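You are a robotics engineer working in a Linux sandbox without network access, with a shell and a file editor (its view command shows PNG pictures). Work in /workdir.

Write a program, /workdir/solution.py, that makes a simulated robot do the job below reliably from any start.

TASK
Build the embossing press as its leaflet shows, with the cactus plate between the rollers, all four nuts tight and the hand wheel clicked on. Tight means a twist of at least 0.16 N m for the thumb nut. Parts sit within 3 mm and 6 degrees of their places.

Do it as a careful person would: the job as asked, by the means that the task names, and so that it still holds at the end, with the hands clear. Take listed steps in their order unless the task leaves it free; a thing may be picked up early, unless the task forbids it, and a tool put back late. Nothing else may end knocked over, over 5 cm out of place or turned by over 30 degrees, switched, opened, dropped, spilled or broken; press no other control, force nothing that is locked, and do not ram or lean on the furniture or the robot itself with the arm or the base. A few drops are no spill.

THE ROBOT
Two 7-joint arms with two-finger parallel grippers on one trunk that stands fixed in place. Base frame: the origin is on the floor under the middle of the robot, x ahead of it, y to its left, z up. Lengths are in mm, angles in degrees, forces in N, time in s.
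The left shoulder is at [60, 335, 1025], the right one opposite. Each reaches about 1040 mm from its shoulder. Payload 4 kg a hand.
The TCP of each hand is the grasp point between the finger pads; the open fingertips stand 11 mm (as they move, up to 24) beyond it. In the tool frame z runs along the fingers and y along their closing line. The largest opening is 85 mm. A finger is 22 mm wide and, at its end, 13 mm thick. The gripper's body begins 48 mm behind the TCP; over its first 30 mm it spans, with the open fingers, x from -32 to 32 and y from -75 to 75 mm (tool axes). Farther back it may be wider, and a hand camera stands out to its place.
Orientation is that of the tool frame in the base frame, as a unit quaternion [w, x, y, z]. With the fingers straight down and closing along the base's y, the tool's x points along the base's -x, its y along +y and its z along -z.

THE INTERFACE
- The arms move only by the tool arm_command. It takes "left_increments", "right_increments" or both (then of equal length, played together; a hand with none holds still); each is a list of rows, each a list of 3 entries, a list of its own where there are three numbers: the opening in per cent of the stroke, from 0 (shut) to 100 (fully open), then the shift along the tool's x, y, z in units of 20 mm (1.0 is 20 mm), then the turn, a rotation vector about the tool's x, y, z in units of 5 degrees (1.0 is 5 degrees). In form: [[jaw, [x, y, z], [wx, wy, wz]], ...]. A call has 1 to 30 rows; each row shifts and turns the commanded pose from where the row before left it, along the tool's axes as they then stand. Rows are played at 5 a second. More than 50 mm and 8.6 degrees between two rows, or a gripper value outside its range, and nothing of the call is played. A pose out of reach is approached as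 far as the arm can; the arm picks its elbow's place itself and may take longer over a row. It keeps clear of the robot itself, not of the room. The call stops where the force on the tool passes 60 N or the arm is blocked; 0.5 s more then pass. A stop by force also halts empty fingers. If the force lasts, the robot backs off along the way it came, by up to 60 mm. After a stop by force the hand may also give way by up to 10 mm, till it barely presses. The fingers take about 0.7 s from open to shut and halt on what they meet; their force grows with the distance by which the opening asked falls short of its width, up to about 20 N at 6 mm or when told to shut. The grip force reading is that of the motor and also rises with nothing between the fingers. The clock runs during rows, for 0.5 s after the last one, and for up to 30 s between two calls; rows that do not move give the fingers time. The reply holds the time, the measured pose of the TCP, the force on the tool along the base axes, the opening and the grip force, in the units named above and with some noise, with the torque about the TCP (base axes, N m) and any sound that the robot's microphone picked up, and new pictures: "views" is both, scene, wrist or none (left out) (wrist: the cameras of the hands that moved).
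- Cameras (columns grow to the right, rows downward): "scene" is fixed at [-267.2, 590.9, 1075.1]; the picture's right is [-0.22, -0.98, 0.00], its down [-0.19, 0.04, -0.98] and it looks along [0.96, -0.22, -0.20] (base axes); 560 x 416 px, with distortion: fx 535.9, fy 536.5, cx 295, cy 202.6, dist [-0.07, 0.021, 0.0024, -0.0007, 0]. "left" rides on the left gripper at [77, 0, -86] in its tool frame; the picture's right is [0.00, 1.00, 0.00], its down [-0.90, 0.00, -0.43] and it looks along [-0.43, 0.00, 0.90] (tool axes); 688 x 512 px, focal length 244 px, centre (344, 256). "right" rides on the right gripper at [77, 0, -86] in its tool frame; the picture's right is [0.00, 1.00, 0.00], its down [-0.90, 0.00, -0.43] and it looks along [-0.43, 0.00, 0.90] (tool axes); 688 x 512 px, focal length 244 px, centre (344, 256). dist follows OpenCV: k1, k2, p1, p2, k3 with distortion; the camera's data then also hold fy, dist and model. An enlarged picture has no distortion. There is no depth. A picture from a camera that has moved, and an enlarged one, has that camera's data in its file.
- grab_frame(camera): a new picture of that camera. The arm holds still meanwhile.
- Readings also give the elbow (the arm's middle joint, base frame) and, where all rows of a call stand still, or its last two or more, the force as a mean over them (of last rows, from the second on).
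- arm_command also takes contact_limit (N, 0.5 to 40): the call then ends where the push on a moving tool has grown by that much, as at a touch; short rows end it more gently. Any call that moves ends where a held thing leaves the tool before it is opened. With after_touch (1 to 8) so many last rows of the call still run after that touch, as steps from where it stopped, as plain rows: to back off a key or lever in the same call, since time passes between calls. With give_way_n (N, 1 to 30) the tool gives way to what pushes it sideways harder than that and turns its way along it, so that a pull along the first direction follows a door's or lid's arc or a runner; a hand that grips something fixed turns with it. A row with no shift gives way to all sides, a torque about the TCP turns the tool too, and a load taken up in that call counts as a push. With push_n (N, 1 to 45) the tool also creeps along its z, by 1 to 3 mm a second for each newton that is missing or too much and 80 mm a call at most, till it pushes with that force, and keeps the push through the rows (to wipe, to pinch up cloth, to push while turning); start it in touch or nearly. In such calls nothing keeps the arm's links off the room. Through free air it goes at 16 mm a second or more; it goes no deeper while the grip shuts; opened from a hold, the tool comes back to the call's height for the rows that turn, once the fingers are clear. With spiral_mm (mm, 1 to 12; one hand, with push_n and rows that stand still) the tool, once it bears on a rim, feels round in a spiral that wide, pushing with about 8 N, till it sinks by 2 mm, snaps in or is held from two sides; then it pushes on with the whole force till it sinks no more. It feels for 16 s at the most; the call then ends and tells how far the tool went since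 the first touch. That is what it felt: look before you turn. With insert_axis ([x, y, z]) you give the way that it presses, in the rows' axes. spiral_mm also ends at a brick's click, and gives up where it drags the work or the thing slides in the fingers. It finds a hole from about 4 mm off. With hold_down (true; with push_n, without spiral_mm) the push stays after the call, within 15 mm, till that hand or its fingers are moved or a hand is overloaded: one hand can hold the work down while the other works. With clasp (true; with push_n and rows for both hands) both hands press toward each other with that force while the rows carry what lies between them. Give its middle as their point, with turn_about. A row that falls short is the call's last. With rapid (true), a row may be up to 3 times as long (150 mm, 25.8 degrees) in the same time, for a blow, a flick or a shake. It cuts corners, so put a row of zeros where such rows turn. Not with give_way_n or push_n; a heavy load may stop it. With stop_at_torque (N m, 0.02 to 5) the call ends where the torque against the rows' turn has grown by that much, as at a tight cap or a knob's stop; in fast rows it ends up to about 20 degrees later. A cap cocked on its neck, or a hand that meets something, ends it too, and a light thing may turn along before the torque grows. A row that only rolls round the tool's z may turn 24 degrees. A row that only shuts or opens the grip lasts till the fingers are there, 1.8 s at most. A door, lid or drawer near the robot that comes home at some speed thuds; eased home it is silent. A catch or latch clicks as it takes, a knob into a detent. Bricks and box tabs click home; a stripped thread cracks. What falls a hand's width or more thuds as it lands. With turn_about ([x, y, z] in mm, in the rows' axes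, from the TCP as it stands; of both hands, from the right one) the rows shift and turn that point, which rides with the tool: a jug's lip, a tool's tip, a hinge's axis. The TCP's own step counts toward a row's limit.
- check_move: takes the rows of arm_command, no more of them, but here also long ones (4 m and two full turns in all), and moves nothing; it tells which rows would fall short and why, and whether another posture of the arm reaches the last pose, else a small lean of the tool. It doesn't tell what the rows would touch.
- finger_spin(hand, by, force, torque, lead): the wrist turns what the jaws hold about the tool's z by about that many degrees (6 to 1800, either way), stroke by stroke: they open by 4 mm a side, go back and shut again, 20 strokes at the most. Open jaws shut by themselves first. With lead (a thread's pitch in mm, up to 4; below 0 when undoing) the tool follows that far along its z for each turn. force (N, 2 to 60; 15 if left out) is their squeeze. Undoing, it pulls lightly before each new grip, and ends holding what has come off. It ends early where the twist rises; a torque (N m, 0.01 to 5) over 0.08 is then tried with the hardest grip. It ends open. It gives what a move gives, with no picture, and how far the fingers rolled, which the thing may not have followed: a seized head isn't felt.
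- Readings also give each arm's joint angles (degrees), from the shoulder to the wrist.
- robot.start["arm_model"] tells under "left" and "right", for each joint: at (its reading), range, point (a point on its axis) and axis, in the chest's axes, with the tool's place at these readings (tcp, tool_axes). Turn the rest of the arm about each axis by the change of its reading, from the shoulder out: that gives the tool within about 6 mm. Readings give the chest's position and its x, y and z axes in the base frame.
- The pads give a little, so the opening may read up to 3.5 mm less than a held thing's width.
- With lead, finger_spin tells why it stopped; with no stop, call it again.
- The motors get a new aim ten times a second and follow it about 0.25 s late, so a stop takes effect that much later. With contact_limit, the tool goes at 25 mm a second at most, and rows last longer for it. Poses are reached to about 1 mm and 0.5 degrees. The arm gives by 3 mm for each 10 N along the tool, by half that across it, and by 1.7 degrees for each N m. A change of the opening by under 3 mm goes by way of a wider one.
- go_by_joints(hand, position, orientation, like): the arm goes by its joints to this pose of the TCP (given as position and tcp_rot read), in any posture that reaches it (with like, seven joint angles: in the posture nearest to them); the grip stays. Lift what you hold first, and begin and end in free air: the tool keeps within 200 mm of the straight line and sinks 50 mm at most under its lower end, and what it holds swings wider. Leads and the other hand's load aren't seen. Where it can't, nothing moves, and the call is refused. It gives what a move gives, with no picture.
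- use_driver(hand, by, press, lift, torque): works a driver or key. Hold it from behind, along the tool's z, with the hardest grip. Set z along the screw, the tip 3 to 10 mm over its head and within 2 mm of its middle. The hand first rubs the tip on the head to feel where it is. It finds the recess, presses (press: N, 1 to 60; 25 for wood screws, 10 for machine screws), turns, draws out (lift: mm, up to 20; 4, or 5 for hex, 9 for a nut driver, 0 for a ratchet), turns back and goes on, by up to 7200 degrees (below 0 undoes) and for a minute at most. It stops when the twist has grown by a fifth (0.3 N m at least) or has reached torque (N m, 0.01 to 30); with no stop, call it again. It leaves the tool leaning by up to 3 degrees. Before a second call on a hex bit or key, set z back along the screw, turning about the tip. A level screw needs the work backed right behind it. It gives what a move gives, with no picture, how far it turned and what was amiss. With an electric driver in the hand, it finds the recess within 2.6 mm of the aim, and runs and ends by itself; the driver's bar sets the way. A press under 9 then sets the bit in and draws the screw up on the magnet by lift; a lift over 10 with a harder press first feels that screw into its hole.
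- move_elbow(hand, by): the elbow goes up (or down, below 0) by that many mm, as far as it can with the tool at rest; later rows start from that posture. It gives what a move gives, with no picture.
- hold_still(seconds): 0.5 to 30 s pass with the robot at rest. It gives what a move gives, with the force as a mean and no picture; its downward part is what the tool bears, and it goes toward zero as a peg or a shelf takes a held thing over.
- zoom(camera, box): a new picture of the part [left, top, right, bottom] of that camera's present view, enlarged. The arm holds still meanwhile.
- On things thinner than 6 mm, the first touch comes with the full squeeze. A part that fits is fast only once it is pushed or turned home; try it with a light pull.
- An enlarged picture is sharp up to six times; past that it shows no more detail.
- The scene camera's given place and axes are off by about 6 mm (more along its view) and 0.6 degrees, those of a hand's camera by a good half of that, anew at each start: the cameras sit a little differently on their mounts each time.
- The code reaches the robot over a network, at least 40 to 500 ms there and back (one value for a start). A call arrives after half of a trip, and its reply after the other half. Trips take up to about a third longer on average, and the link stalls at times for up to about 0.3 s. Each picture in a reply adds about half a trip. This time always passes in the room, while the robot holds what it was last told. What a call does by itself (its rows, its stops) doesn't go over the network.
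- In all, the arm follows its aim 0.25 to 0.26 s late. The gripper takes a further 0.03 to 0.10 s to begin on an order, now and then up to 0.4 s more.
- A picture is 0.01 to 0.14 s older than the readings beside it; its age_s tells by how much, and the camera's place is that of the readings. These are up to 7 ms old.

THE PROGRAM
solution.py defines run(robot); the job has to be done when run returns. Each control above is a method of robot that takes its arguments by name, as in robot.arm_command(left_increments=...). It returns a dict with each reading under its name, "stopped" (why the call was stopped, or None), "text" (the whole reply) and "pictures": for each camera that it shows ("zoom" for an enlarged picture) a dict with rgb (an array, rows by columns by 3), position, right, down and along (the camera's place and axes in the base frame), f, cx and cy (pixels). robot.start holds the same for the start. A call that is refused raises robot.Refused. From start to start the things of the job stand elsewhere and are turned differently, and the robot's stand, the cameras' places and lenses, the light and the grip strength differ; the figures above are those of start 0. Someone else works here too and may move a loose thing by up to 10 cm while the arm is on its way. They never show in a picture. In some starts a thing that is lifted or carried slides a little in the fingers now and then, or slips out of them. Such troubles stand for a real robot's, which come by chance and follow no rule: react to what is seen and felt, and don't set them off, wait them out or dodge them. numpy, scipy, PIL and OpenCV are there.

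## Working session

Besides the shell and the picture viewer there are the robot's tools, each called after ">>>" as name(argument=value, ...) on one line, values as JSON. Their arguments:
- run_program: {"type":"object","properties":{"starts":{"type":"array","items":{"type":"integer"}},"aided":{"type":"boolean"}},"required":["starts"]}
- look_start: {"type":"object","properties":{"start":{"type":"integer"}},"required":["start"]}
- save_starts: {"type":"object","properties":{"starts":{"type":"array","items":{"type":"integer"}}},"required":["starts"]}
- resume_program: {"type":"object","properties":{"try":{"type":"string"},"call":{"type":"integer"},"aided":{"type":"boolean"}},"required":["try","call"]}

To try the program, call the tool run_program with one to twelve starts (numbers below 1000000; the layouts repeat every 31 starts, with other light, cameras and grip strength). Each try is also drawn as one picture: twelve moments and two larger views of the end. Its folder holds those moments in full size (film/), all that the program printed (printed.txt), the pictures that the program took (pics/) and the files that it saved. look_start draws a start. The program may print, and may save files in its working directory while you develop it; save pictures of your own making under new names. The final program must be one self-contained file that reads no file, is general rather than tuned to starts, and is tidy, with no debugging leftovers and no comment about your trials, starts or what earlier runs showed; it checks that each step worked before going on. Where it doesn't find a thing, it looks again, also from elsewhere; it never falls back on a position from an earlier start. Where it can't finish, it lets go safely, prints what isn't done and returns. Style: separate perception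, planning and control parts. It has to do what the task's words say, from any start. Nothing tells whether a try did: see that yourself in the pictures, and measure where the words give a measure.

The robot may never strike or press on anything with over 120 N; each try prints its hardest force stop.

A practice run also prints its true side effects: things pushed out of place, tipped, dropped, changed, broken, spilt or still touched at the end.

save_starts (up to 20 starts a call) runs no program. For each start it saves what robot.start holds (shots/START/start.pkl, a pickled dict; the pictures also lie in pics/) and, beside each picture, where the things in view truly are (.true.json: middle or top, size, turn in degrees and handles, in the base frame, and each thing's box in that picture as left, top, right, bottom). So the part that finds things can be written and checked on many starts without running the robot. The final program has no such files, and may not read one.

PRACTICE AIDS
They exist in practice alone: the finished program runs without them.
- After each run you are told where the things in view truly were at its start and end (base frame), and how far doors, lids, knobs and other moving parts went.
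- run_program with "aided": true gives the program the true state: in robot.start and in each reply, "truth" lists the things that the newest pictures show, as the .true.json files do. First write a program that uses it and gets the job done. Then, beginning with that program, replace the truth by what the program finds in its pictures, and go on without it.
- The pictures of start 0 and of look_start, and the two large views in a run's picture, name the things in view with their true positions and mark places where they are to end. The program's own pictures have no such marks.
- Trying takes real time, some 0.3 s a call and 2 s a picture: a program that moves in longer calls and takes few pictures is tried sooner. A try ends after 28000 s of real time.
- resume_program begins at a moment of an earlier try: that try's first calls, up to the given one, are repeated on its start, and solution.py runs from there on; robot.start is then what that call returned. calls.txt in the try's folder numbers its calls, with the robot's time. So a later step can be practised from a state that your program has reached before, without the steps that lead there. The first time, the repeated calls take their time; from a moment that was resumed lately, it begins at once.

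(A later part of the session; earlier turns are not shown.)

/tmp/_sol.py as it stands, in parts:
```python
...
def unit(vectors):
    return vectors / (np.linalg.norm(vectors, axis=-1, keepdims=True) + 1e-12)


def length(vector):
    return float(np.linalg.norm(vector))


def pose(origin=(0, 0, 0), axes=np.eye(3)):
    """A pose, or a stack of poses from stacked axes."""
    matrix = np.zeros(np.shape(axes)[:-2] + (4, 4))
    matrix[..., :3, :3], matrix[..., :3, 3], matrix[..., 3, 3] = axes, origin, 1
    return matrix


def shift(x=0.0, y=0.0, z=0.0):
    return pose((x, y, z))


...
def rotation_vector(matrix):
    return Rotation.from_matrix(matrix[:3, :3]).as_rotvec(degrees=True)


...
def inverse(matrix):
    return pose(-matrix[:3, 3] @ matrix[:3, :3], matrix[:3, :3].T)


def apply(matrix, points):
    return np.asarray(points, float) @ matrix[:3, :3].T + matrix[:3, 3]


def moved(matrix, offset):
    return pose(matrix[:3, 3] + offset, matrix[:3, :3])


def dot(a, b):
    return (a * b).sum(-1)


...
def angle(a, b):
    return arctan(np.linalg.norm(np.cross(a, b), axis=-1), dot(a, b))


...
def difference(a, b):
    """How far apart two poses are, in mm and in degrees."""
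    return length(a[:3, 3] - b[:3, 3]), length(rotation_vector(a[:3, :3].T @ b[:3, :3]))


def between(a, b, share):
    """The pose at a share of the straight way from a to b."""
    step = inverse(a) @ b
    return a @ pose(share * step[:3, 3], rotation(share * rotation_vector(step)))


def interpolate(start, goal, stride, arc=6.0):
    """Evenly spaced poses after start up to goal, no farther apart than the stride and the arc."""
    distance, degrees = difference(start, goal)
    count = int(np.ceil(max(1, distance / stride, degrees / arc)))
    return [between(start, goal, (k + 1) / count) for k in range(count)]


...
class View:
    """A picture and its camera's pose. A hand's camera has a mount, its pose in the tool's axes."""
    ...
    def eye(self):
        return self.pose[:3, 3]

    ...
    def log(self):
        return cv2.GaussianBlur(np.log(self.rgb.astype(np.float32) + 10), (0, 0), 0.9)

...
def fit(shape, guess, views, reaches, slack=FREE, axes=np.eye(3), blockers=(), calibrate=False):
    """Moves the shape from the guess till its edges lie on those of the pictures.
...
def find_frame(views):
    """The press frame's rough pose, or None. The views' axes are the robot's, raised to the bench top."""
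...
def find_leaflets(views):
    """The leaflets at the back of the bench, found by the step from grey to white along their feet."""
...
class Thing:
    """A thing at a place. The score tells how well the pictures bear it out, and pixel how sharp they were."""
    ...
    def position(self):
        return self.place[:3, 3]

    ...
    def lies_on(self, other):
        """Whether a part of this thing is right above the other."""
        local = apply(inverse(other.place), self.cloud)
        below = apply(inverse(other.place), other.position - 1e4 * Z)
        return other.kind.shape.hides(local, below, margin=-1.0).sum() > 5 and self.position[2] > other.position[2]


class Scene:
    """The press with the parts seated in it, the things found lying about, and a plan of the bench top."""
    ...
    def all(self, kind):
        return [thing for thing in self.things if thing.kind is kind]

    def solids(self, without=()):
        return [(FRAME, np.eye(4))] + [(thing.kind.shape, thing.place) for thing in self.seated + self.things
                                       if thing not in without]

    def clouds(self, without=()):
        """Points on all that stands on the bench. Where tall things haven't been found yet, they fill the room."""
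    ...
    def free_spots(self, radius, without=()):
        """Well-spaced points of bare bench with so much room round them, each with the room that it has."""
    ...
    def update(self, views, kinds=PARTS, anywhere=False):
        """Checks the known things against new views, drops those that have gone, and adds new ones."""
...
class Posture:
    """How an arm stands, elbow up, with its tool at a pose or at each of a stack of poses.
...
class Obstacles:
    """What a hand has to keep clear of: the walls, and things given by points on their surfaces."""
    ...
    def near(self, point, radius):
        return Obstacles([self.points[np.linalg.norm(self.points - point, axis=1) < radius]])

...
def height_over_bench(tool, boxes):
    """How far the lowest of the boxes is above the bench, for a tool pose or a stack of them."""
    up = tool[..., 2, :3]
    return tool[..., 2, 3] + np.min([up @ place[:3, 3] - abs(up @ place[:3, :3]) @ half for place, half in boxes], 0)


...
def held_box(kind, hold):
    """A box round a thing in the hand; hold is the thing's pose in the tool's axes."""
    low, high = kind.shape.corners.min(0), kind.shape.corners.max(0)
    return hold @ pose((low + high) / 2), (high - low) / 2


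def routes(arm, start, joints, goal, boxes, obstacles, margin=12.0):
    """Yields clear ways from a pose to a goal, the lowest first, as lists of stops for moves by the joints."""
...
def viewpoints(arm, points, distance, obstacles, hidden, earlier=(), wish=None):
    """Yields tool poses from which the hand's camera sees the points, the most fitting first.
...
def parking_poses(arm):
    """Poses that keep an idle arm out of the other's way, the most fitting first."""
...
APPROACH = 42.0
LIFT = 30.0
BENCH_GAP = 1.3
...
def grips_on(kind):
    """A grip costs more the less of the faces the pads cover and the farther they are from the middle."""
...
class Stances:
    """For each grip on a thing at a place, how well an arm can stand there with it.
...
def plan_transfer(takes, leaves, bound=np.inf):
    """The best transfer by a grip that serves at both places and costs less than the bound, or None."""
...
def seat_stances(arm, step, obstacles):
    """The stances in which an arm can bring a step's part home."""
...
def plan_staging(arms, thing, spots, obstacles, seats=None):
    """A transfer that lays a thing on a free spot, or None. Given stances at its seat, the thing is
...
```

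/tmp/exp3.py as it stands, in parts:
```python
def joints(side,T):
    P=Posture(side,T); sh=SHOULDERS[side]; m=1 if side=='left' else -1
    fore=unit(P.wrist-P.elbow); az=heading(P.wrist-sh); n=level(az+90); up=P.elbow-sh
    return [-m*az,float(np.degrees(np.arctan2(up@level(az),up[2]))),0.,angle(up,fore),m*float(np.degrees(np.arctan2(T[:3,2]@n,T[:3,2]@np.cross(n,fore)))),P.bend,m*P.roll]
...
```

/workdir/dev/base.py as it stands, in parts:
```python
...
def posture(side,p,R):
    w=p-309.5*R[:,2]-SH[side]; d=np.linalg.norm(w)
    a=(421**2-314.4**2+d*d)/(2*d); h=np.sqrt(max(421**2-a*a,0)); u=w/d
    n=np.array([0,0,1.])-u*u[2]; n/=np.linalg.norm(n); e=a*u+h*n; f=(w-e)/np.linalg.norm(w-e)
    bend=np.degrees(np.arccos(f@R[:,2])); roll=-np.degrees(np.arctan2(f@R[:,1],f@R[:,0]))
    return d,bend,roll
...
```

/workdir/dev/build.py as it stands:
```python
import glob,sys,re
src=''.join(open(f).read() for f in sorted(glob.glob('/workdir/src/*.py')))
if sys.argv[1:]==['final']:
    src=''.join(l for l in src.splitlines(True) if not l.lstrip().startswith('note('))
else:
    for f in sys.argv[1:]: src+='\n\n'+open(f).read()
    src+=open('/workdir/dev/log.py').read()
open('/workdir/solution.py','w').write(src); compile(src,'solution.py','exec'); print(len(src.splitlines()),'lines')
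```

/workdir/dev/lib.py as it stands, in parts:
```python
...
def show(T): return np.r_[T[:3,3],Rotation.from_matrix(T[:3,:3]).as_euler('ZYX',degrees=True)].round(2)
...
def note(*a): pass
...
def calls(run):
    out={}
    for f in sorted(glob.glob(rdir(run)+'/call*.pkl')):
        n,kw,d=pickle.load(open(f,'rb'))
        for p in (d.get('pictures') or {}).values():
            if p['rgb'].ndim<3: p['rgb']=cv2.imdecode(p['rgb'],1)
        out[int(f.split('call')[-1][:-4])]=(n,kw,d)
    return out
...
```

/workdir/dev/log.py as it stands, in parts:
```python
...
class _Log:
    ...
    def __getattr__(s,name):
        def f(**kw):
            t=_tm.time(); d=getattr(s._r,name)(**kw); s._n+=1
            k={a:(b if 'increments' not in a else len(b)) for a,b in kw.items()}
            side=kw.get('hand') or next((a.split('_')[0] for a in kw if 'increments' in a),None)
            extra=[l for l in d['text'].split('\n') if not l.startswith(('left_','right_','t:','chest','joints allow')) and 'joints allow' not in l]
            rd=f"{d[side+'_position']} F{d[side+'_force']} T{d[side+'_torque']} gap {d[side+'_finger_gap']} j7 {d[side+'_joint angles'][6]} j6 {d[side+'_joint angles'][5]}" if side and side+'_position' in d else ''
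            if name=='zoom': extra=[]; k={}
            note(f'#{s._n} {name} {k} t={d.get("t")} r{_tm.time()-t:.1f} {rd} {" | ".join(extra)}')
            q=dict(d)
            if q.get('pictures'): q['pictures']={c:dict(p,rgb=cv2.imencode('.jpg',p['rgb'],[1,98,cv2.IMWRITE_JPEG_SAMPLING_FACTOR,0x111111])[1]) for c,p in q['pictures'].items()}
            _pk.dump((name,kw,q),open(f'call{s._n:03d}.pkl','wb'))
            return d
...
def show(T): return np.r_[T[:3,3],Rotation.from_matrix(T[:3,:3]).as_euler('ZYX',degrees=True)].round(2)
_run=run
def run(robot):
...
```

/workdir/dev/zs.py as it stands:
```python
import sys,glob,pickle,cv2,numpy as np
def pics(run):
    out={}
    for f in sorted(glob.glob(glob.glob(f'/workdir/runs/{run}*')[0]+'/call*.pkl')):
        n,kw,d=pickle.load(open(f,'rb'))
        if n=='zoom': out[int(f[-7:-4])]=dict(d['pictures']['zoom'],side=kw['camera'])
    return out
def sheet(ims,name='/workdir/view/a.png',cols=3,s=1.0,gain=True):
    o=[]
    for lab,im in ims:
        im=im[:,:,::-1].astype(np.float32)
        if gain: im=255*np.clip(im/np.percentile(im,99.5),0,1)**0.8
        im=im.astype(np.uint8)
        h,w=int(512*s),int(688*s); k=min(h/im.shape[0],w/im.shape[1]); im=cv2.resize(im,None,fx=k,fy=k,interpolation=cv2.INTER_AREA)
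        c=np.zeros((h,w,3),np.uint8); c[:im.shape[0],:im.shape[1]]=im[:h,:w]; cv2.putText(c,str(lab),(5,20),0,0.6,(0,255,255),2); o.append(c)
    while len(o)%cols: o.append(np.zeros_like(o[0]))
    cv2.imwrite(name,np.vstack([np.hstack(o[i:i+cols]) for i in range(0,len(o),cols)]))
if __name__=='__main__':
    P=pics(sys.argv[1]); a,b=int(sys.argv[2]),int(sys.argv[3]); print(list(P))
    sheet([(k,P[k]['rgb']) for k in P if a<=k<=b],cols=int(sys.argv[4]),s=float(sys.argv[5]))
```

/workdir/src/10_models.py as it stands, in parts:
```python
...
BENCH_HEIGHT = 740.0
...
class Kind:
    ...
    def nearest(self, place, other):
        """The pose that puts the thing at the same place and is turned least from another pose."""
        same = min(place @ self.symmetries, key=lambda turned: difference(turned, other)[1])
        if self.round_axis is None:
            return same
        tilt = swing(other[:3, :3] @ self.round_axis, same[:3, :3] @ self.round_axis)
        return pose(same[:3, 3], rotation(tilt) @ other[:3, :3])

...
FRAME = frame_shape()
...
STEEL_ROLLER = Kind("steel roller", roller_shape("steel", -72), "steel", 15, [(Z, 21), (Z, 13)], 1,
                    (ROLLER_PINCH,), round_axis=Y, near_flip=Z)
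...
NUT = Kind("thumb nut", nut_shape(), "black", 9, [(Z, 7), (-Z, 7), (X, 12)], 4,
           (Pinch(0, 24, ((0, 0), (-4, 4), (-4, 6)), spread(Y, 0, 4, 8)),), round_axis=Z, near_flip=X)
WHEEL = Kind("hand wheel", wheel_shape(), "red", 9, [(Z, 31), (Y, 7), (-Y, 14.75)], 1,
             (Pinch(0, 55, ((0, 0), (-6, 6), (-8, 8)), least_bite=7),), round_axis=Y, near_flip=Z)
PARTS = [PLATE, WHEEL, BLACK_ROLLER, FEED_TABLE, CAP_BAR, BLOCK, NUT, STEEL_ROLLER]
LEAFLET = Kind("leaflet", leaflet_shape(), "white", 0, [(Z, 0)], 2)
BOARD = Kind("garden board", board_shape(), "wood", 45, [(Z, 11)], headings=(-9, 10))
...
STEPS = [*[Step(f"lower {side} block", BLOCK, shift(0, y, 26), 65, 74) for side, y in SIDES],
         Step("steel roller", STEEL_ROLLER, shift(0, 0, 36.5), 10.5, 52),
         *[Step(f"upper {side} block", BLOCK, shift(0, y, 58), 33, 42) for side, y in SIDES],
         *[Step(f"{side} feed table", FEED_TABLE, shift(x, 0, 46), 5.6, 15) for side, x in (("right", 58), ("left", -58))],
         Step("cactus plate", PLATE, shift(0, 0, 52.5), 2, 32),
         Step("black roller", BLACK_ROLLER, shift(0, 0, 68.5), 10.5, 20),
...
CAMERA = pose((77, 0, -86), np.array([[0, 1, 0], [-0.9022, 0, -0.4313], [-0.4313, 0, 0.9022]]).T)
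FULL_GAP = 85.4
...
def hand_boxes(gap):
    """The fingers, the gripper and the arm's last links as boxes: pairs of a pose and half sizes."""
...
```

```bash
cd /workdir; cat /tmp/e1.txt; cat > src/60_arm.py <<'E'


# ======================================================================================
# Control: one arm
# ======================================================================================

SHOULDERS = {"left": (60, 335, 1025), "right": (60, -335, 1025)}
JOINT_SIGNS = {"left": np.array([-1, 1, 1, 1, 1, 1, 1]), "right": np.array([1, 1, -1, 1, -1, 1, -1])}


class Trouble(Exception):
    """A step didn't go as planned."""


def camera_pose(picture):
    axes = np.array([picture[name] for name in ("right", "down", "along")]).T
    return pose(picture["position"], Rotation.from_matrix(axes).as_matrix())


class Arm:
    """Moves one arm, keeps track of where its tool is, and takes its pictures.

    base is the robot's pose, aim where the tool was told to be, and measured where it reads to be.
    """

    def __init__(self, robot, side):
        self.robot, self.side = robot, side
        self.outward = np.sign(SHOULDERS[side][1])
        self.base = shift(z=-BENCH_HEIGHT)
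        self.opening, self.load = FULL_GAP, []
        self.calibrated = self.parked = False
        self.read(robot.start)
        self.aim = self.measured
        self.mount = inverse(self.measured) @ self.base @ camera_pose(robot.start["pictures"][side])

    @property
    def shoulder(self):
        return self.base @ pose(SHOULDERS[self.side])

    @property
    def boxes(self):
        return hand_boxes(round(self.gap)) + self.load

    def rebase(self, press):
        """Goes over to the axes of the press, which has been found at this pose."""
        self.base, self.aim, self.measured = (inverse(press) @ matrix for matrix in (self.base, self.aim, self.measured))

    def read(self, reply):
        w, x, y, z = reply[self.side + "_tcp_rot"]
        self.measured = self.base @ pose(reply[self.side + "_position"], Rotation.from_quat([x, y, z, w]).as_matrix())
        self.gap = reply[self.side + "_finger_gap"]
        self.force = self.base[:3, :3] @ reply[self.side + "_force"]
        self.joints = JOINT_SIGNS[self.side] * reply[self.side + "_joint angles"]
        self.text = reply["text"]
        self.stopped = reply["stopped"]

    def arrive(self, reply, goal):
        """Takes in the reply to a move; tells whether the goal was reached without a stop."""
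        self.read(reply)
        self.parked = False
        reached = not self.stopped and not any(words in self.text for words in ("out of reach", "measured one"))
        self.aim = goal if reached and difference(goal, self.measured)[0] < 6 else self.measured
        return reached

    def play(self, poses, **options):
        """Runs straight from pose to pose; tells whether the last one was reached without a stop."""
        steps = [inverse(a) @ b for a, b in itertools.pairwise([self.aim, *poses])]
        rows = [[100 * self.opening / FULL_GAP, (step[:3, 3] / 20).tolist(), (rotation_vector(step) / 5).tolist()]
                for step in steps]
        for first in range(0, len(rows), 30):
            reply = self.robot.arm_command(**{self.side + "_increments": rows[first:first + 30]}, **options)
            if not self.arrive(reply, poses[first:first + 30][-1]):
                return False
        return True

    def move(self, goal, stride=15.0, **options):
        return self.play(interpolate(self.aim, goal, stride), **options)

    def set_fingers(self, opening):
        self.opening = float(np.clip(opening, 0, FULL_GAP))
        self.play([self.aim] * 2)

    def go_by_joints(self, goal):
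        """Swings the joints evenly to a pose, ending with the elbow up."""
        target = inverse(self.base) @ goal
        x, y, z, w = Rotation.from_matrix(target[:3, :3]).as_quat().tolist()
        like = JOINT_SIGNS[self.side] * Posture(self.shoulder, goal).joints
        reply = self.robot.go_by_joints(hand=self.side, position=target[:3, 3].tolist(), orientation=[w, x, y, z],
                                        like=like.tolist())
        return self.arrive(reply, goal)

    def travel(self, goal, obstacles):
        """Goes to a pose by a clear way; tells whether there was one."""
        for stops in itertools.islice(routes(self, self.aim, self.joints, goal, self.boxes, obstacles), 3):
            note("route", *[show(stop) for stop in stops])
            for done, stop in enumerate(stops):
                try:
                    arrived = self.go_by_joints(stop)
                except self.robot.Refused as refusal:
                    note("refused", refusal)
                    if done:
                        raise Trouble(f"the {self.side} arm can't go on") from refusal
                    break
                if not arrived:
                    raise Trouble(f"the {self.side} arm was stopped on its way")
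            else:
                return True
        return False

    def view(self, picture):
        return View(picture, self.aim @ self.mount, self.mount, self.gap)

    def zoom(self, points):
        """An enlarged picture that takes in the points, as far as the camera sees them."""
        self.aim = between(self.aim, self.measured, 0.35)
        lens = self.robot.start["pictures"][self.side]
        size = np.array(lens["rgb"].shape[1::-1])
        local = apply(inverse(self.aim @ self.mount), points)
        pixels = np.clip(local[:, :2] / np.maximum(local[:, 2:], 1) * lens["f"] + size / 2, 0, size)
        low, high = pixels.min(0), pixels.max(0)
        half = size * np.clip(((high - low) / size).max(), 1 / 6, 1) / 2
        centre = np.clip((low + high) / 2, half, size - half)
        box = [int(round(value)) for value in (*(centre - half), *(centre + half))]
        return self.view(self.robot.zoom(camera=self.side, box=box)["pictures"]["zoom"])
E
cat > src/65_lookout.py <<'E'


# ======================================================================================
# Control: looking round
# ======================================================================================

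ZONES = [((0, 10), (190, 145)), ((260, -20), (135, 115)), ((280, 190), (115, 130)),
         ((-300, -15), (170, 115)), ((-300, 190), (130, 140))]


def patch(centre, half):
    """A grid of points over a level rectangle."""
    return np.array([(centre[0] + s * half[0], centre[1] + t * half[1], 0)
                     for s in (-1, -0.5, 0, 0.5, 1) for t in (-1, -0.5, 0, 0.5, 1)])


def around(thing, margin):
    """Points that take in a thing with a margin round it."""
    corners = thing.kind.shape.corners
    box = apply(thing.place, list(itertools.product(*zip(corners.min(0), corners.max(0)))))
    return box + margin * unit((box - thing.position) * [1, 1, 0])


class Lookout:
    """Takes the hands' cameras to where they are needed, and keeps the scene up to date."""

    def __init__(self, robot):
        self.robot = robot
        self.scene = Scene()
        self.arms = [Arm(robot, side) for side in SHOULDERS]

    def obstacles(self, without=()):
        return Obstacles(self.scene.clouds(without))

    def find_press(self):
        """Finds the frame in the first pictures, and puts the arm that is nearer to it first."""
        pictures = self.robot.start["pictures"]
        views = [arm.view(pictures[arm.side]) for arm in self.arms]
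        press = find_frame(views + [View(pictures["scene"], self.arms[0].base @ camera_pose(pictures["scene"]))])
        if press is None:
            raise Trouble("the press's frame isn't in view")
        for arm in self.arms:
            arm.rebase(press)
        self.arms.sort(key=lambda arm: length(arm.shoulder[:3, 3]))

    def engage(self, arm):
        """Gets the other arm out of the way, and makes sure that this one's camera is calibrated."""
        for other in self.arms:
            if other is not arm:
                self.park(other)
        if not arm.calibrated:
            self.calibrate(arm)

    def park(self, arm):
        if not arm.parked:
            if not any(arm.travel(tool, self.obstacles()) for tool in parking_poses(arm)[:4]):
                raise Trouble(f"the {arm.side} arm finds no way to its rest")
            arm.parked = True

    def look(self, arm, points, distance, earlier=(), wish=None, frame=None):
        """A view of the points, or None if the arm can't get one. The picture takes in the frame points too."""
        obstacles = self.obstacles()
        for tool in itertools.islice(viewpoints(arm, points, distance, obstacles, self.scene.hidden, earlier, wish), 8):
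            if arm.travel(tool, obstacles):
                return arm.zoom(points if frame is None else frame)
        return None

    def calibrate(self, arm):
        """Finds the frame's pose and the camera's seat on the hand from views of the frame at several rolls."""
        def wish(roll, side):
            def cost(tools, posture):
                cameras = tools @ CAMERA
                bearing = dot(unit(40 * Z - cameras[:, :3, 3]), cameras[:, :3, 0])
                return abs(posture.roll - roll) / 2 + 40 * abs(bearing - 0.5 * side)
            return cost

        views = []
        sense = 1 if arm.joints[6] > 0 else -1
        for roll, side in ((80, 0), (20, 1), (-20, -1), (-80, 0)):
            view = self.look(arm, apply(shift(z=40), patch((0, 0), (90, 45))), 240, views[-1:], wish(sense * roll, side),
                             FRAME.corners)
            views += [view] if view else []
        if len(views) < 2:
            raise Trouble(f"the {arm.side} camera can't be brought over the press")
        found = fit(FRAME, np.eye(4), views, (14, 10, 6, 4, 2, 1, 1), (30, 30, 0.3, 0.02, 0.02, 3), calibrate=True)
        note("calibration", arm.side, show(found.place), show(found.mount), found.support, found.count)
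        if found.support < 0.4:
            raise Trouble("the frame doesn't look as it should")
        arm.rebase(found.place)
        arm.mount, arm.calibrated = arm.mount @ found.mount, True

    def zone_view(self, centre, half, earlier=(), distance=390):
        for arm in self.arms:
            if length(arm.shoulder[:2, 3] - centre) < 1100:
                self.engage(arm)
                view = self.look(arm, patch(centre, half), distance, earlier)
                if view:
                    return view
        return None

    def survey(self):
        """Looks over the whole bench for the tall things and the parts."""
        self.zone_views = [view for view in (self.zone_view(*zone) for zone in ZONES) if view]
        self.scene.things += [Thing(LEAFLET, place) for place in find_leaflets(self.zone_views)]
        for kinds in ([BOARD], PARTS):
            for view in self.zone_views:
                self.scene.update([view], kinds)
        note("survey", *[f"\n  {thing.kind.name} {show(thing.place)} {thing.score:.2f}" for thing in self.scene.things])

    def hunt(self, kind, near):
        """Looks for a missing part, first round a point and then zone by zone, till one turns up."""
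        zones = sorted(ZONES, key=lambda zone: length(near[:2] - zone[0]))
        for anywhere in (False, True):
            for centre, half in [(near[:2], (120, 120))] + zones:
                view = self.zone_view(centre, half, self.zone_views, 340)
                if view:
                    self.zone_views = self.zone_views[-5:] + [view]
                    self.scene.update([view], [kind], anywhere)
                    self.scene.update([view], [other for other in PARTS if other is not kind])
                    if self.scene.all(kind):
                        return
        raise Trouble(f"no {kind.name} can be found")

    def inspect(self, thing):
        """Looks closely at a thing from two sides. Gives it as it is found then, or None if it isn't there."""
        place, points = thing.position.copy(), around(thing, 8)
        distance = 150 + thing.kind.radius
        for arm in self.arms:
            if length((arm.shoulder[:3, 3] - place)[:2]) > 860 and arm is min(self.arms, key=lambda a: -length(a.shoulder[:3, 3] - place)):
                continue
            self.engage(arm)
            views = []
            for _ in range(2):
                view = self.look(arm, points, distance, views, frame=around(thing, 45))
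                views += [view] if view else []
            if views:
                self.scene.update(views, [thing.kind] + [kind for kind in PARTS if kind is not thing.kind], anywhere=thing.kind is STEEL_ROLLER)
                found = [other for other in self.scene.all(thing.kind) if length(other.position - place) < thing.kind.radius + 15]
                note("inspected", *[f"{show(other.place)} {other.score:.2f}" for other in found])
                return min(found, key=lambda other: length(other.position - place), default=None)
        raise Trouble(f"no camera can be brought near the {thing.kind.name}")
E
cat > src/70_job.py <<'E'


# ======================================================================================
# Control: handling the parts
# ======================================================================================

IN_HAND = (2.5, 0.7, 1.2, 1.0, 3.0, 1.0)
SLID = (12, 0.7, 12, 1.0, 25, 1.0)
PRESS_SLACK = (2.0, 2.0, 0.7, 0.15, 0.15, 0.5)


class Builder:
    """Takes the parts up and puts them in, step by step."""

    def __init__(self, robot):
        self.robot = robot
        self.lookout = Lookout(robot)
        self.scene, self.arms = self.lookout.scene, self.lookout.arms

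    def take(self, thing, transfer):
        """Takes a thing up; gives its pose in the tool's axes."""
        arm, stance = transfer.arm, transfer.take
        self.lookout.engage(arm)
        if not arm.travel(stance.tool @ shift(z=-APPROACH), self.lookout.obstacles()):
            raise Trouble(f"there is no clear way to the {thing.kind.name}")
        view = arm.zoom(around(thing, 15))
        others = self.scene.solids([thing])
        seen = fit(thing.kind.shape, thing.place, [view], (4, 2, 1), (4, 4, 0.3, 0.5, 0.5, 3), blockers=others)
        note("hover", show(seen.place), seen.support, seen.count, difference(seen.place, thing.place))
        if seen.support < 0.45:
            raise Trouble(f"the {thing.kind.name} is no longer where it was")
        tool = thing.kind.nearest(seen.place, thing.place) @ inverse(thing.place) @ stance.tool
        tool[2, 3] += max(0.0, BENCH_GAP - height_over_bench(tool, hand_boxes(transfer.width)))
        arm.opening = stance.opening
        arm.play([tool @ shift(z=-APPROACH)] * 2 + [tool @ shift(z=-APPROACH + 8)])
        if not arm.move(tool, 4, contact_limit=6):
            raise Trouble(f"the fingers met something on their way to the {thing.kind.name}")
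        arm.set_fingers(0)
        if not -4.5 < arm.gap - transfer.width < 2:
            raise Trouble(f"the fingers didn't close on the {thing.kind.name}")
        self.scene.things.remove(thing)
        arm.load = [held_box(thing.kind, transfer.hold)]
        if not arm.move(moved(arm.aim, LIFT * Z), 6):
            raise Trouble(f"the {thing.kind.name} didn't come up")
        return self.in_hand(arm, thing.kind, transfer.hold, arm.zoom(around(Thing(thing.kind, arm.aim @ transfer.hold), 12)))

    def in_hand(self, arm, kind, hold, view):
        """The pose in the tool's axes at which a view shows the held thing."""
        guess, axes = arm.aim @ hold, arm.aim[:3, :3]
        found = fit(kind.shape, guess, [view], (2.5, 1.5, 1), IN_HAND, axes)
        slid = fit(kind.shape, guess, [view], (9, 5, 2.5, 1.5, 1), SLID, axes)
        note("in hand", show(inverse(guess) @ found.place), found.support, found.count, "slid", show(inverse(guess) @ slid.place), slid.support)
        found = slid if slid.support > found.support + 0.12 else found
        if found.support < 0.35:
            raise Trouble(f"the {kind.name} doesn't sit in the hand as it should")
        hold = inverse(arm.aim) @ kind.nearest(found.place, guess)
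        arm.load = [held_box(kind, hold)]
        return hold

    def let_go(self, arm, opening):
        arm.set_fingers(opening)
        arm.load = []
        arm.move(arm.aim @ shift(z=-APPROACH), 10)
        arm.set_fingers(FULL_GAP)

    def stage(self, thing, transfer):
        """Lays a thing down elsewhere on the bench."""
        arm, kind = transfer.arm, thing.kind
        place = transfer.leave.tool @ transfer.hold
        hold = self.take(thing, transfer)
        tool = place @ inverse(hold)
        if not arm.travel(moved(tool, LIFT * Z), self.lookout.obstacles()):
            raise Trouble(f"there is no clear way with the {kind.name}")
        arm.move(moved(tool, 5 * Z), 6, contact_limit=5)
        arm.move(moved(tool, -2 * Z), 1.5, contact_limit=3)
        self.scene.things.append(Thing(kind, place, self.scene.GOOD, 1.0))
        self.let_go(arm, transfer.leave.opening)

    def align(self, arm, step, hold, seat):
        """Brings the held part exactly in line with its seat, by pictures that show both it and the frame."""
        for _ in range(4):
            part = Thing(step.kind, arm.aim @ hold)
            view = arm.zoom(np.vstack([around(part, 5), [(x, y, z) for x in (-60, 60) for y in (-48, 48) for z in (30, 96)]]))
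            hold = self.in_hand(arm, step.kind, hold, view)
            blockers = self.scene.solids()[1:] + [(step.kind.shape, arm.aim @ hold)]
            press = fit(FRAME, np.eye(4), [view], (3, 1.5, 1), PRESS_SLACK, blockers=blockers)
            note("press", show(press.place), press.support, press.count)
            if press.support > 0.35:
                arm.aim = inverse(press.place) @ arm.aim
            goal = moved(seat, -step.standoff * np.array(step.way_in)) @ inverse(hold)
            distance, degrees = difference(arm.aim @ hold, goal @ hold)
            arm.move(goal, 5)
            if distance < 1.5 and degrees < 1.5:
                break
        return hold

    def insert(self, arm, step, hold, seat):
        way = np.array(step.way_in, float)
        home = seat @ inverse(hold)

        def to_go():
            return (home - arm.measured)[:3, 3] @ way

        marks = [(step.entry + 2, 5), (max(step.entry - 5, 4), 2), (4, 5), (-2, 1.5)]
        if step.kind is NUT:
            marks = [(step.entry + 2, 5), (step.entry - 4, 1.5)]
        poses, here = [], arm.aim
        for distance, stride in marks:
            if distance < (home - here)[:3, 3] @ way:
                poses += interpolate(here, moved(home, -distance * way), stride)
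                here = poses[-1]
        arm.play(poses, contact_limit=6)
        note("inserted", to_go(), show(inverse(home) @ arm.measured), arm.force)
        if step.kind is NUT:
            for _ in range(4):
                reply = self.robot.finger_spin(hand=arm.side, by=1800, force=15, torque=0.25, lead=1.0)
                arm.arrive(reply, arm.aim)
                arm.aim = arm.measured
                note("spun", to_go())
                if to_go() < 1.5:
                    break
        elif step.kind is WHEEL:
            arm.play([arm.aim] * 5, push_n=20, insert_axis=(way @ arm.aim[:3, :3]).tolist(), spiral_mm=3)
            arm.aim = arm.measured
            note("pushed", to_go(), show(inverse(home) @ arm.measured), arm.force)
        elif to_go() > 2:
            arm.play([arm.aim] * 3, push_n=10, spiral_mm=3, insert_axis=(way @ arm.aim[:3, :3]).tolist())
            arm.aim = arm.measured
            note("spiralled", to_go(), show(inverse(home) @ arm.measured), arm.force)

    def seat(self, step, thing, transfer):
        arm = transfer.arm
        seat = transfer.leave.tool @ transfer.hold
        hold = self.take(thing, transfer)
        if not arm.travel(moved(seat, -step.standoff * np.array(step.way_in)) @ inverse(hold), self.lookout.obstacles()):
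            raise Trouble(f"there is no clear way with the {step.kind.name}")
        hold = self.align(arm, step, hold, seat)
        self.insert(arm, step, hold, seat)
        self.let_go(arm, transfer.leave.opening)
        part = Thing(step.kind, step.seat)
        view = arm.zoom(np.vstack([around(part, 5), [(x, y, z) for x in (-60, 60) for y in (-48, 48) for z in (30, 96)]]))
        press = fit(FRAME, np.eye(4), [view], (3, 1.5, 1), PRESS_SLACK, blockers=self.scene.solids()[1:] + [(step.kind.shape, step.seat)])
        view.pose = inverse(press.place) @ view.pose
        seen = fit(step.kind.shape, step.seat, [view], (4, 2, 1), (2, 2, 2, 2, 2, 2), blockers=self.scene.solids())
        note("SEATED", step.name, show(inverse(step.seat) @ seen.place), seen.support, seen.count)
        self.scene.seated.append(part)

    def spots(self, thing):
        """Free spots for a thing, the handiest first."""
        def cost(spot):
            point, room = spot
            beyond = [length((arm.shoulder[:3, 3] - point)[:2]) - reach for arm, reach in zip(self.arms, (660, 800))]
            return 2 * max(0, thing.kind.radius + 30 - room) + max(0, beyond[0]) + 0.3 * max(0, beyond[1]) + 0.05 * length(point - thing.position)

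        spots = self.scene.free_spots(min(thing.kind.radius, 45) + 4, [thing])
        return [point for point, _ in sorted(spots, key=cost)[:6]]

    def attempt(self, step):
        """Does the next thing that brings a step nearer; tells whether the step is done."""
        kind, main = step.kind, self.arms[0]
        if not self.scene.all(kind):
            self.lookout.hunt(kind, main.aim[:3, 3])
        thing = min(self.scene.all(kind), key=lambda thing: length(thing.position[:2] - main.shoulder[:2, 3]) - 300 * thing.score)
        thing = self.lookout.inspect(thing)
        if thing is None:
            return False
        on_top = [other for other in self.scene.things if other is not thing and other.kind in PARTS and other.lies_on(thing)]
        if on_top:
            thing, seats = on_top[0], None
            obstacles = self.lookout.obstacles([thing])
        else:
            obstacles = self.lookout.obstacles([thing])
            seats = seat_stances(main, step, obstacles)
            transfer = plan_transfer(Stances(main, kind, thing.place, obstacles), seats)
            if transfer:
                note("TRANSFER", step.name, show(inverse(transfer.hold)), show(transfer.take.tool), show(transfer.leave.tool), transfer.take.opening, transfer.leave.opening, transfer.cost)
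                self.seat(step, thing, transfer)
                return True
        transfer = plan_staging(self.arms, thing, self.spots(thing), obstacles, seats)
        if transfer is None:
            raise Trouble(f"the {thing.kind.name} can't be taken hold of")
        note("STAGING", thing.kind.name, transfer.arm.side, show(inverse(transfer.hold)), show(transfer.take.tool), show(transfer.leave.tool), transfer.cost)
        self.stage(thing, transfer)
        return False

    def build(self):
        self.lookout.find_press()
        self.lookout.survey()
        for step in STEPS:
            note("STEP", step.name)
            for _ in range(4):
                if self.attempt(step):
                    break
            else:
                raise Trouble(step.name)


def run(robot):
    Builder(robot).build()
E
python3 - <<'E'
s=open('/workdir/dev/log.py').read()
s=s.replace('''            note(f'#{s._n} {name}''','''            if name=='go_by_joints': k={'hand':side}
            note(f'#{s._n} {name}''')
s=s.replace('''            if q.get('pictures'): q['pictures']={c''','''            if name=='zoom': q['pictures']={}
            if q.get('pictures'): q['pictures']={c''')
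s=s.replace('_run=run','''_zoom=Arm.zoom; _scenes=[]; _init=Scene.__init__
def _i(s): _init(s); _scenes.append(s)
Scene.__init__=_i
_vi=View.__init__
def _v(s,picture,*a): _vi(s,picture,*a); s._p=picture
View.__init__=_v
def _z(s,points):
    v=_zoom(s,points); p=dict(v._p,rgb=cv2.imencode('.jpg',v._p['rgb'],[1,98,cv2.IMWRITE_JPEG_SAMPLING_FACTOR,0x111111])[1])
    _pk.dump((p,v.pose,v.mount,v.gap,[(t.kind.name,t.place) for t in _scenes[-1].things+_scenes[-1].seated]),open(f'view{s.robot._n:03d}.pkl','wb')); return v
Arm.zoom=_z
_run=run''')
s=s.replace("t={d.get(\"t\")} r{_tm.time()-t:.1f}","t={d.get(\"t\")} r{_tm.time()-t:.1f} c{_tm.process_time():.0f}")
open('/workdir/dev/log.py','w').write(s)
E
cat > dev/evalplan.py <<'E'
import sys; sys.path.insert(0,'/workdir/dev')
import lib
from lib import *
K={k.name:k for k in PARTS+[LEAFLET,BOARD]}
class R: pass
t=time.time(); print({k.name:len(grips_on(k).costs) for k in PARTS},time.time()-t)
for s in map(int,sys.argv[1:]):
    F,side,things,bare,wood=pickle.load(open(f'/tmp/scene{s}.pkl','rb'))
    r=R(); r.start=calls(f'012_start{s}')[0][2]; b=Builder(r)
    for a in b.arms: a.rebase(shift(z=-740)@F)
    b.arms.sort(key=lambda a:a.side!=side); sc=b.scene; sc.things=[Thing(K[n],*x) for n,*x in things]; sc.bare,sc.wood=bare,wood
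    for step in STEPS:
        t=time.time(); main=b.arms[0]
        if sc.all(step.kind):
            th=min(sc.all(step.kind),key=lambda t:length(t.position[:2]-main.shoulder[:2,3])-300*t.score)
            ob=b.lookout.obstacles([th]); seats=seat_stances(main,step,ob); tr=plan_transfer(Stances(main,th.kind,th.place,ob),seats); how='direct'
            if tr is None: tr=plan_staging(b.arms,th,b.spots(th),ob,seats); how='STAGE'
            print(s,step.name,show(th.place)[:2].round(),how,tr and f'{tr.arm.side} grip {inverse(tr.hold)[:3,3].round(1)} tilt {angle(tr.take.tool[:3,2],-Z):.0f} {angle(tr.leave.tool[:3,2],-Z):.0f} open {tr.take.opening-tr.width:.0f} {tr.leave.opening-tr.width:.0f} cost {tr.cost:.0f}',f'{time.time()-t:.1f}s')
            sc.things.remove(th)
        sc.seated.append(Thing(step.kind,step.seat))
E
export OMP_NUM_THREADS=1 OPENBLAS_NUM_THREADS=1; python3 dev/evalplan.py 11 28
```

```text
0 46s EXTRA feed table 0.74 [-247, 78, 33, -153, 8, 15]; cap bar 0.52 d[-2, -1, -1] tilt 0/0; MISSING feed table [-247, 68, 10]
1 21s EXTRA hand wheel 0.75 [280, 130, 60, -10, -15, -3]; cap bar 0.90 d[0, -1, 11] tilt 16/14; EXTRA thumb nut 0.57 [252, -64, 12, 156, -90, 3]; MISSING thumb nut [-247, 122, 5]; MISSING red hand wheel [280, 135, 32]
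3 25s bearing block 0.94 d[-2, -4, -2] tilt 1/0
4 32s feed table 0.72 d[0, 0, -5] tilt 0/10; cap bar 0.79 d[-4, -3, 16] tilt 21/0; thumb nut 0.72 d[-2, 0, -1] tilt 0/47
8 22s feed table 0.75 d[-2, -2, -5] tilt 13/16; cap bar 0.91 d[-1, 0, 2] tilt 9/0; EXTRA thumb nut 0.75 [-312, 134, 7, -179, 0, 0]; EXTRA thumb nut 0.81 [-242, 256, 7, 180, 0, 0]; EXTRA thumb nut 0.72 [-266, 110, 12, 100, -90, 2]
11 37s black roller 0.68 d[-1, -7, -7] tilt 0/0; cap bar 0.87 d[-7, -4, 15] tilt 13/0; steel roller 0.72 d[2, -4, -8] tilt 0/0
{'cactus plate': 12846, 'hand wheel': 288, 'black roller': 978, 'feed table': 5406, 'cap bar': 4696, 'bearing block': 2016, 'thumb nut': 3574, 'steel roller': 1785} 2.4837377071380615
11 lower back block [ 39. -74.] direct left grip [-3.9  0.  29.7] tilt 7 7 open 16 16 cost 20 1.7s
11 lower front block [141. -92.] direct left grip [-0.  0. 27.] tilt 0 0 open 16 16 cost 9 0.5s
11 steel roller [-185.  -34.] STAGE None 107.0s
11 upper back block [190. -55.] direct left grip [-0.  0. 20.] tilt 0 0 open 16 16 cost 7 0.7s
11 upper front block [254. -12.] direct left grip [-2.7  0.  20.8] tilt 8 7 open 16 16 cost 15 1.2s
11 right feed table [-306.  210.] direct left grip [  0.    0.  -19.7] tilt 0 0 open 9 16 cost 13 0.3s
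11 left feed table [143.  87.] direct left grip [  0.    0.  -15.7] tilt 3 0 open 16 16 cost 4 0.1s
11 cactus plate [-9. 97.] direct left grip [-58.    0.   19.1] tilt 0 0 open 16 16 cost 45 4.3s
11 black roller [-252.  -24.] STAGE None 74.7s
11 back cap bar [-334.  262.] direct left grip [-28.    0.  -24.1] tilt 0 0 open 16 16 cost 25 0.7s
11 front cap bar [300. 164.] direct left grip [-35.5   0.  -13. ] tilt 26 30 open 16 16 cost 53 2.4s
11 thumb nut 1 [-263.   91.] direct left grip [ 0.   0.  21.7] tilt 0 0 open 16 16 cost 5 0.9s
11 thumb nut 2 [-353.  122.] STAGE left grip [ 0.  10.7 20.5] tilt 7 8 open 16 16 cost 16 6.6s
11 thumb nut 3 [-300.  146.] direct left grip [ 0.   0.  21.7] tilt 0 0 open 16 16 cost 5 1.1s
11 thumb nut 4 [-354.  190.] direct left grip [ 0.   0.  21.7] tilt 0 0 open 16 16 cost 5 1.4s
11 hand wheel [289.  51.] direct left grip [  0.   -1.8 -13.4] tilt 17 8 open 16 16 cost 32 5.9s
28 lower back block [253. -89.] direct right grip [-0.  0. 27.] tilt 0 0 open 16 16 cost 10 0.4s
28 lower front block [ 54. -92.] direct right grip [-0.  0. 27.] tilt 0 0 open 16 16 cost 8 0.5s
28 steel roller [-191.  -16.] direct right grip [  0.   -0.  -19.6] tilt 0 0 open 16 9 cost 5 0.6s
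28 upper back block [-56. -85.] direct right grip [-8.3  0.  30.9] tilt 15 15 open 16 16 cost 48 4.5s
28 upper front block [165.  34.] direct right grip [-0.  0. 20.] tilt 0 0 open 16 16 cost 7 0.7s
28 right feed table [266.  26.] direct right grip [  0.    0.  -19.7] tilt 0 0 open 9 16 cost 13 0.1s
28 left feed table [-112.   10.] direct right grip [-27.    0.  -22.5] tilt 9 7 open 16 16 cost 61 19.4s
28 cactus plate [-28. 107.] STAGE right grip [52.   0.  22.3] tilt 15 15 open 16 16 cost 86 26.7s
28 black roller [-257.  -21.] direct right grip [  0.   -0.  -19.6] tilt 3 0 open 16 16 cost 4 0.1s
28 back cap bar [261. 176.] STAGE None 77.8s
28 front cap bar [-323.   61.] STAGE None 147.5s
28 thumb nut 1 [-263.  104.] STAGE left grip [ 0.  -8.  19.7] tilt 0 0 open 16 16 cost 8 1.3s
28 thumb nut 2 [-266.  187.] STAGE left grip [ 0.  13.9 21.9] tilt 15 15 open 16 16 cost 30 2.8s
28 thumb nut 3 [-333.  186.] STAGE left grip [ 0.  -2.1 21.9] tilt 15 15 open 16 16 cost 20 1.9s
28 thumb nut 4 [-292.  239.] STAGE left grip [ 0.   4.4 21.4] tilt 30 30 open 16 16 cost 37 2.4s
```

```bash
cd /workdir; python3 dev/build.py
```

```text
1977 lines
```

>>> run_program(starts=[11,18])

```text
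start 11: the program ran to its end; ended at 162 s after 63 calls; force stops 0; side effects: none; picture: runs/014_start11/film.png
truly, at the start (base frame, mm): brass bearing block middle [564.0, 299.0, 756.0], turned 95.0 degrees; brass bearing block middle [624.0, 213.0, 756.0], turned -88.0 degrees; brass bearing block middle [759.0, 189.0, 756.0], turned 28.0 degrees; brass bearing block middle [684.0, 204.0, 756.0], turned -153.0 degrees; steel roller middle [431.0, 485.0, 761.0], turned -56.0 degrees; black roller middle [402.0, 545.0, 761.0], turned -56.0 degrees; cactus embossing plate middle [653.0, 454.0, 759.0], turned -49.0 degrees; feed table middle [525.0, 744.0, 743.0], turned -14.0 degrees; yellow cap bar middle [926.0, 278.0, 745.0], turned 137.0 degrees; feed table middle [755.0, 337.0, 759.0], turned -49.0 degrees; yellow cap bar middle [542.0, 800.0, 745.0], turned -20.0 degrees; thumb nut middle [430.0, 715.0, 747.0], turned 51.0 degrees; thumb nut middle [472.0, 628.0, 747.0], turned 38.0 degrees; thumb nut middle [476.0, 763.0, 747.0], turned 39.0 degrees; thumb nut middle [484.0, 694.0, 747.0], turned 30.0 degrees; red hand wheel middle [835.0, 211.0, 771.0], turned -47.0 degrees
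truly, at the end (base frame, mm): brass bearing block middle [649.0, 460.0, 771.0], turned 31.0 degrees; brass bearing block middle [602.0, 268.0, 756.0], turned -87.0 degrees; brass bearing block middle [759.0, 189.0, 756.0], turned 28.0 degrees; brass bearing block middle [684.0, 204.0, 756.0], turned -153.0 degrees; steel roller middle [431.0, 485.0, 761.0], turned -56.0 degrees; black roller middle [402.0, 545.0, 761.0], turned -56.0 degrees; cactus embossing plate middle [653.0, 454.0, 759.0], turned -49.0 degrees; feed table middle [525.0, 744.0, 743.0], turned -14.0 degrees; yellow cap bar middle [926.0, 278.0, 745.0], turned 137.0 degrees; feed table middle [755.0, 337.0, 759.0], turned -49.0 degrees; yellow cap bar middle [542.0, 800.0, 745.0], turned -20.0 degrees; thumb nut middle [430.0, 715.0, 747.0], turned 51.0 degrees; thumb nut middle [472.0, 628.0, 747.0], turned 38.0 degrees; thumb nut middle [476.0, 763.0, 747.0], turned 39.0 degrees; thumb nut middle [484.0, 694.0, 747.0], turned 30.0 degrees; red hand wheel middle [835.0, 211.0, 771.0], turned -47.0 degrees
.attempt(step):
       ~~~~~~~~~~~~^^^^^^
  File "solution.py", line 1909, in attempt
    self.seat(step, thing, transfer)
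    ~~~~~~~~~^^^^^^^^^^^^^^^^^^^^^^^
  File "solution.py", line 1867, in seat
    if not arm.travel(moved(seat, -step.standoff * np.array(step.way_in)) @ inverse(hold), self.lookout.obstacles()):
           ~~~~~~~~~~^^^^^^^^^^^^^^^^^^^^^^^^^^^^^^^^^^^^^^^^^^^^^^^^^^^^^^^^^^^^^^^^^^^^^^^^^^^^^^^^^^^^^^^^^^^^^^^
  File "solution.py", line 1572, in travel
    raise Trouble(f"the {self.side} arm was stopped on its way")
<run_path>.Trouble: the left arm was stopped on its way

start 18: the program ran to its end; ended at 259 s after 126 calls; force stops 0; side effects: none; picture: runs/014_start18/film.png
truly, at the start (base frame, mm): brass bearing block middle [741.0, 130.0, 756.0], turned -102.0 degrees; brass bearing block middle [597.0, 251.0, 756.0], turned 29.0 degrees; brass bearing block middle [555.0, 294.0, 756.0], turned -80.0 degrees; brass bearing block middle [698.0, 243.0, 756.0], turned 33.0 degrees; steel roller middle [457.0, 514.0, 761.0], turned -39.0 degrees; black roller middle [412.0, 563.0, 761.0], turned -39.0 degrees; cactus embossing plate middle [672.0, 459.0, 759.0], turned -45.0 degrees; feed table middle [478.0, 371.0, 749.0], turned -76.0 degrees; yellow cap bar middle [726.0, 190.0, 745.0], turned -142.0 degrees; feed table middle [781.0, 350.0, 759.0], turned -45.0 degrees; yellow cap bar middle [351.0, 589.0, 745.0], turned 45.0 degrees; thumb nut middle [495.0, 612.0, 747.0], turned 54.0 degrees; thumb nut middle [451.0, 692.0, 747.0], turned 119.0 degrees; thumb nut middle [612.0, 770.0, 747.0], turned -124.0 degrees; thumb nut middle [525.0, 722.0, 747.0], turned -63.0 degrees; red hand wheel middle [855.0, 203.0, 771.0], turned -80.0 degrees
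truly, at the end (base frame, mm): brass bearing block middle [820.0, 118.0, 756.0], turned -108.0 degrees; brass bearing block middle [562.0, 350.0, 766.0], turned -45.0 degrees; brass bearing block middle [619.0, 407.0, 766.0], turned -45.0 degrees; brass bearing block middle [619.0, 407.0, 799.0], turned -46.0 degrees; steel roller middle [583.0, 372.0, 777.0], turned -45.0 degrees; black roller middle [411.0, 563.0, 761.0], turned -39.0 degrees; cactus embossing plate middle [672.0, 459.0, 759.0], turned -45.0 degrees; feed table middle [478.0, 371.0, 749.0], turned -76.0 degrees; yellow cap bar middle [726.0, 190.0, 745.0], turned -142.0 degrees; feed table middle [781.0, 350.0, 759.0], turned -45.0 degrees; yellow cap bar middle [351.0, 589.0, 745.0], turned 45.0 degrees; thumb nut middle [495.0, 612.0, 747.0], turned 54.0 degrees; thumb nut middle [451.0, 692.0, 747.0], turned 119.0 degrees; thumb nut middle [612.0, 770.0, 747.0], turned -124.0 degrees; thumb nut middle [525.0, 722.0, 747.0], turned -63.0 degrees; red hand wheel middle [855.0, 203.0, 771.0], turned -80.0 degrees
robot))
         ~~~~^^^^^^^^^^^^^
  File "solution.py", line 1931, in run
    Builder(robot).build()
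    ~~~~~~~~~~~~~~~~~~~~^^
  File "solution.py", line 1924, in build
    if self.attempt(step):
       ~~~~~~~~~~~~^^^^^^
  File "solution.py", line 1909, in attempt
    self.seat(step, thing, transfer)
    ~~~~~~~~~^^^^^^^^^^^^^^^^^^^^^^^
  File "solution.py", line 1866, in seat
    hold = self.take(thing, transfer)
  File "solution.py", line 1772, in take
    raise Trouble(f"the fingers didn't close on the {thing.kind.name}")
<run_path>.Trouble: the fingers didn't close on the bearing block
```

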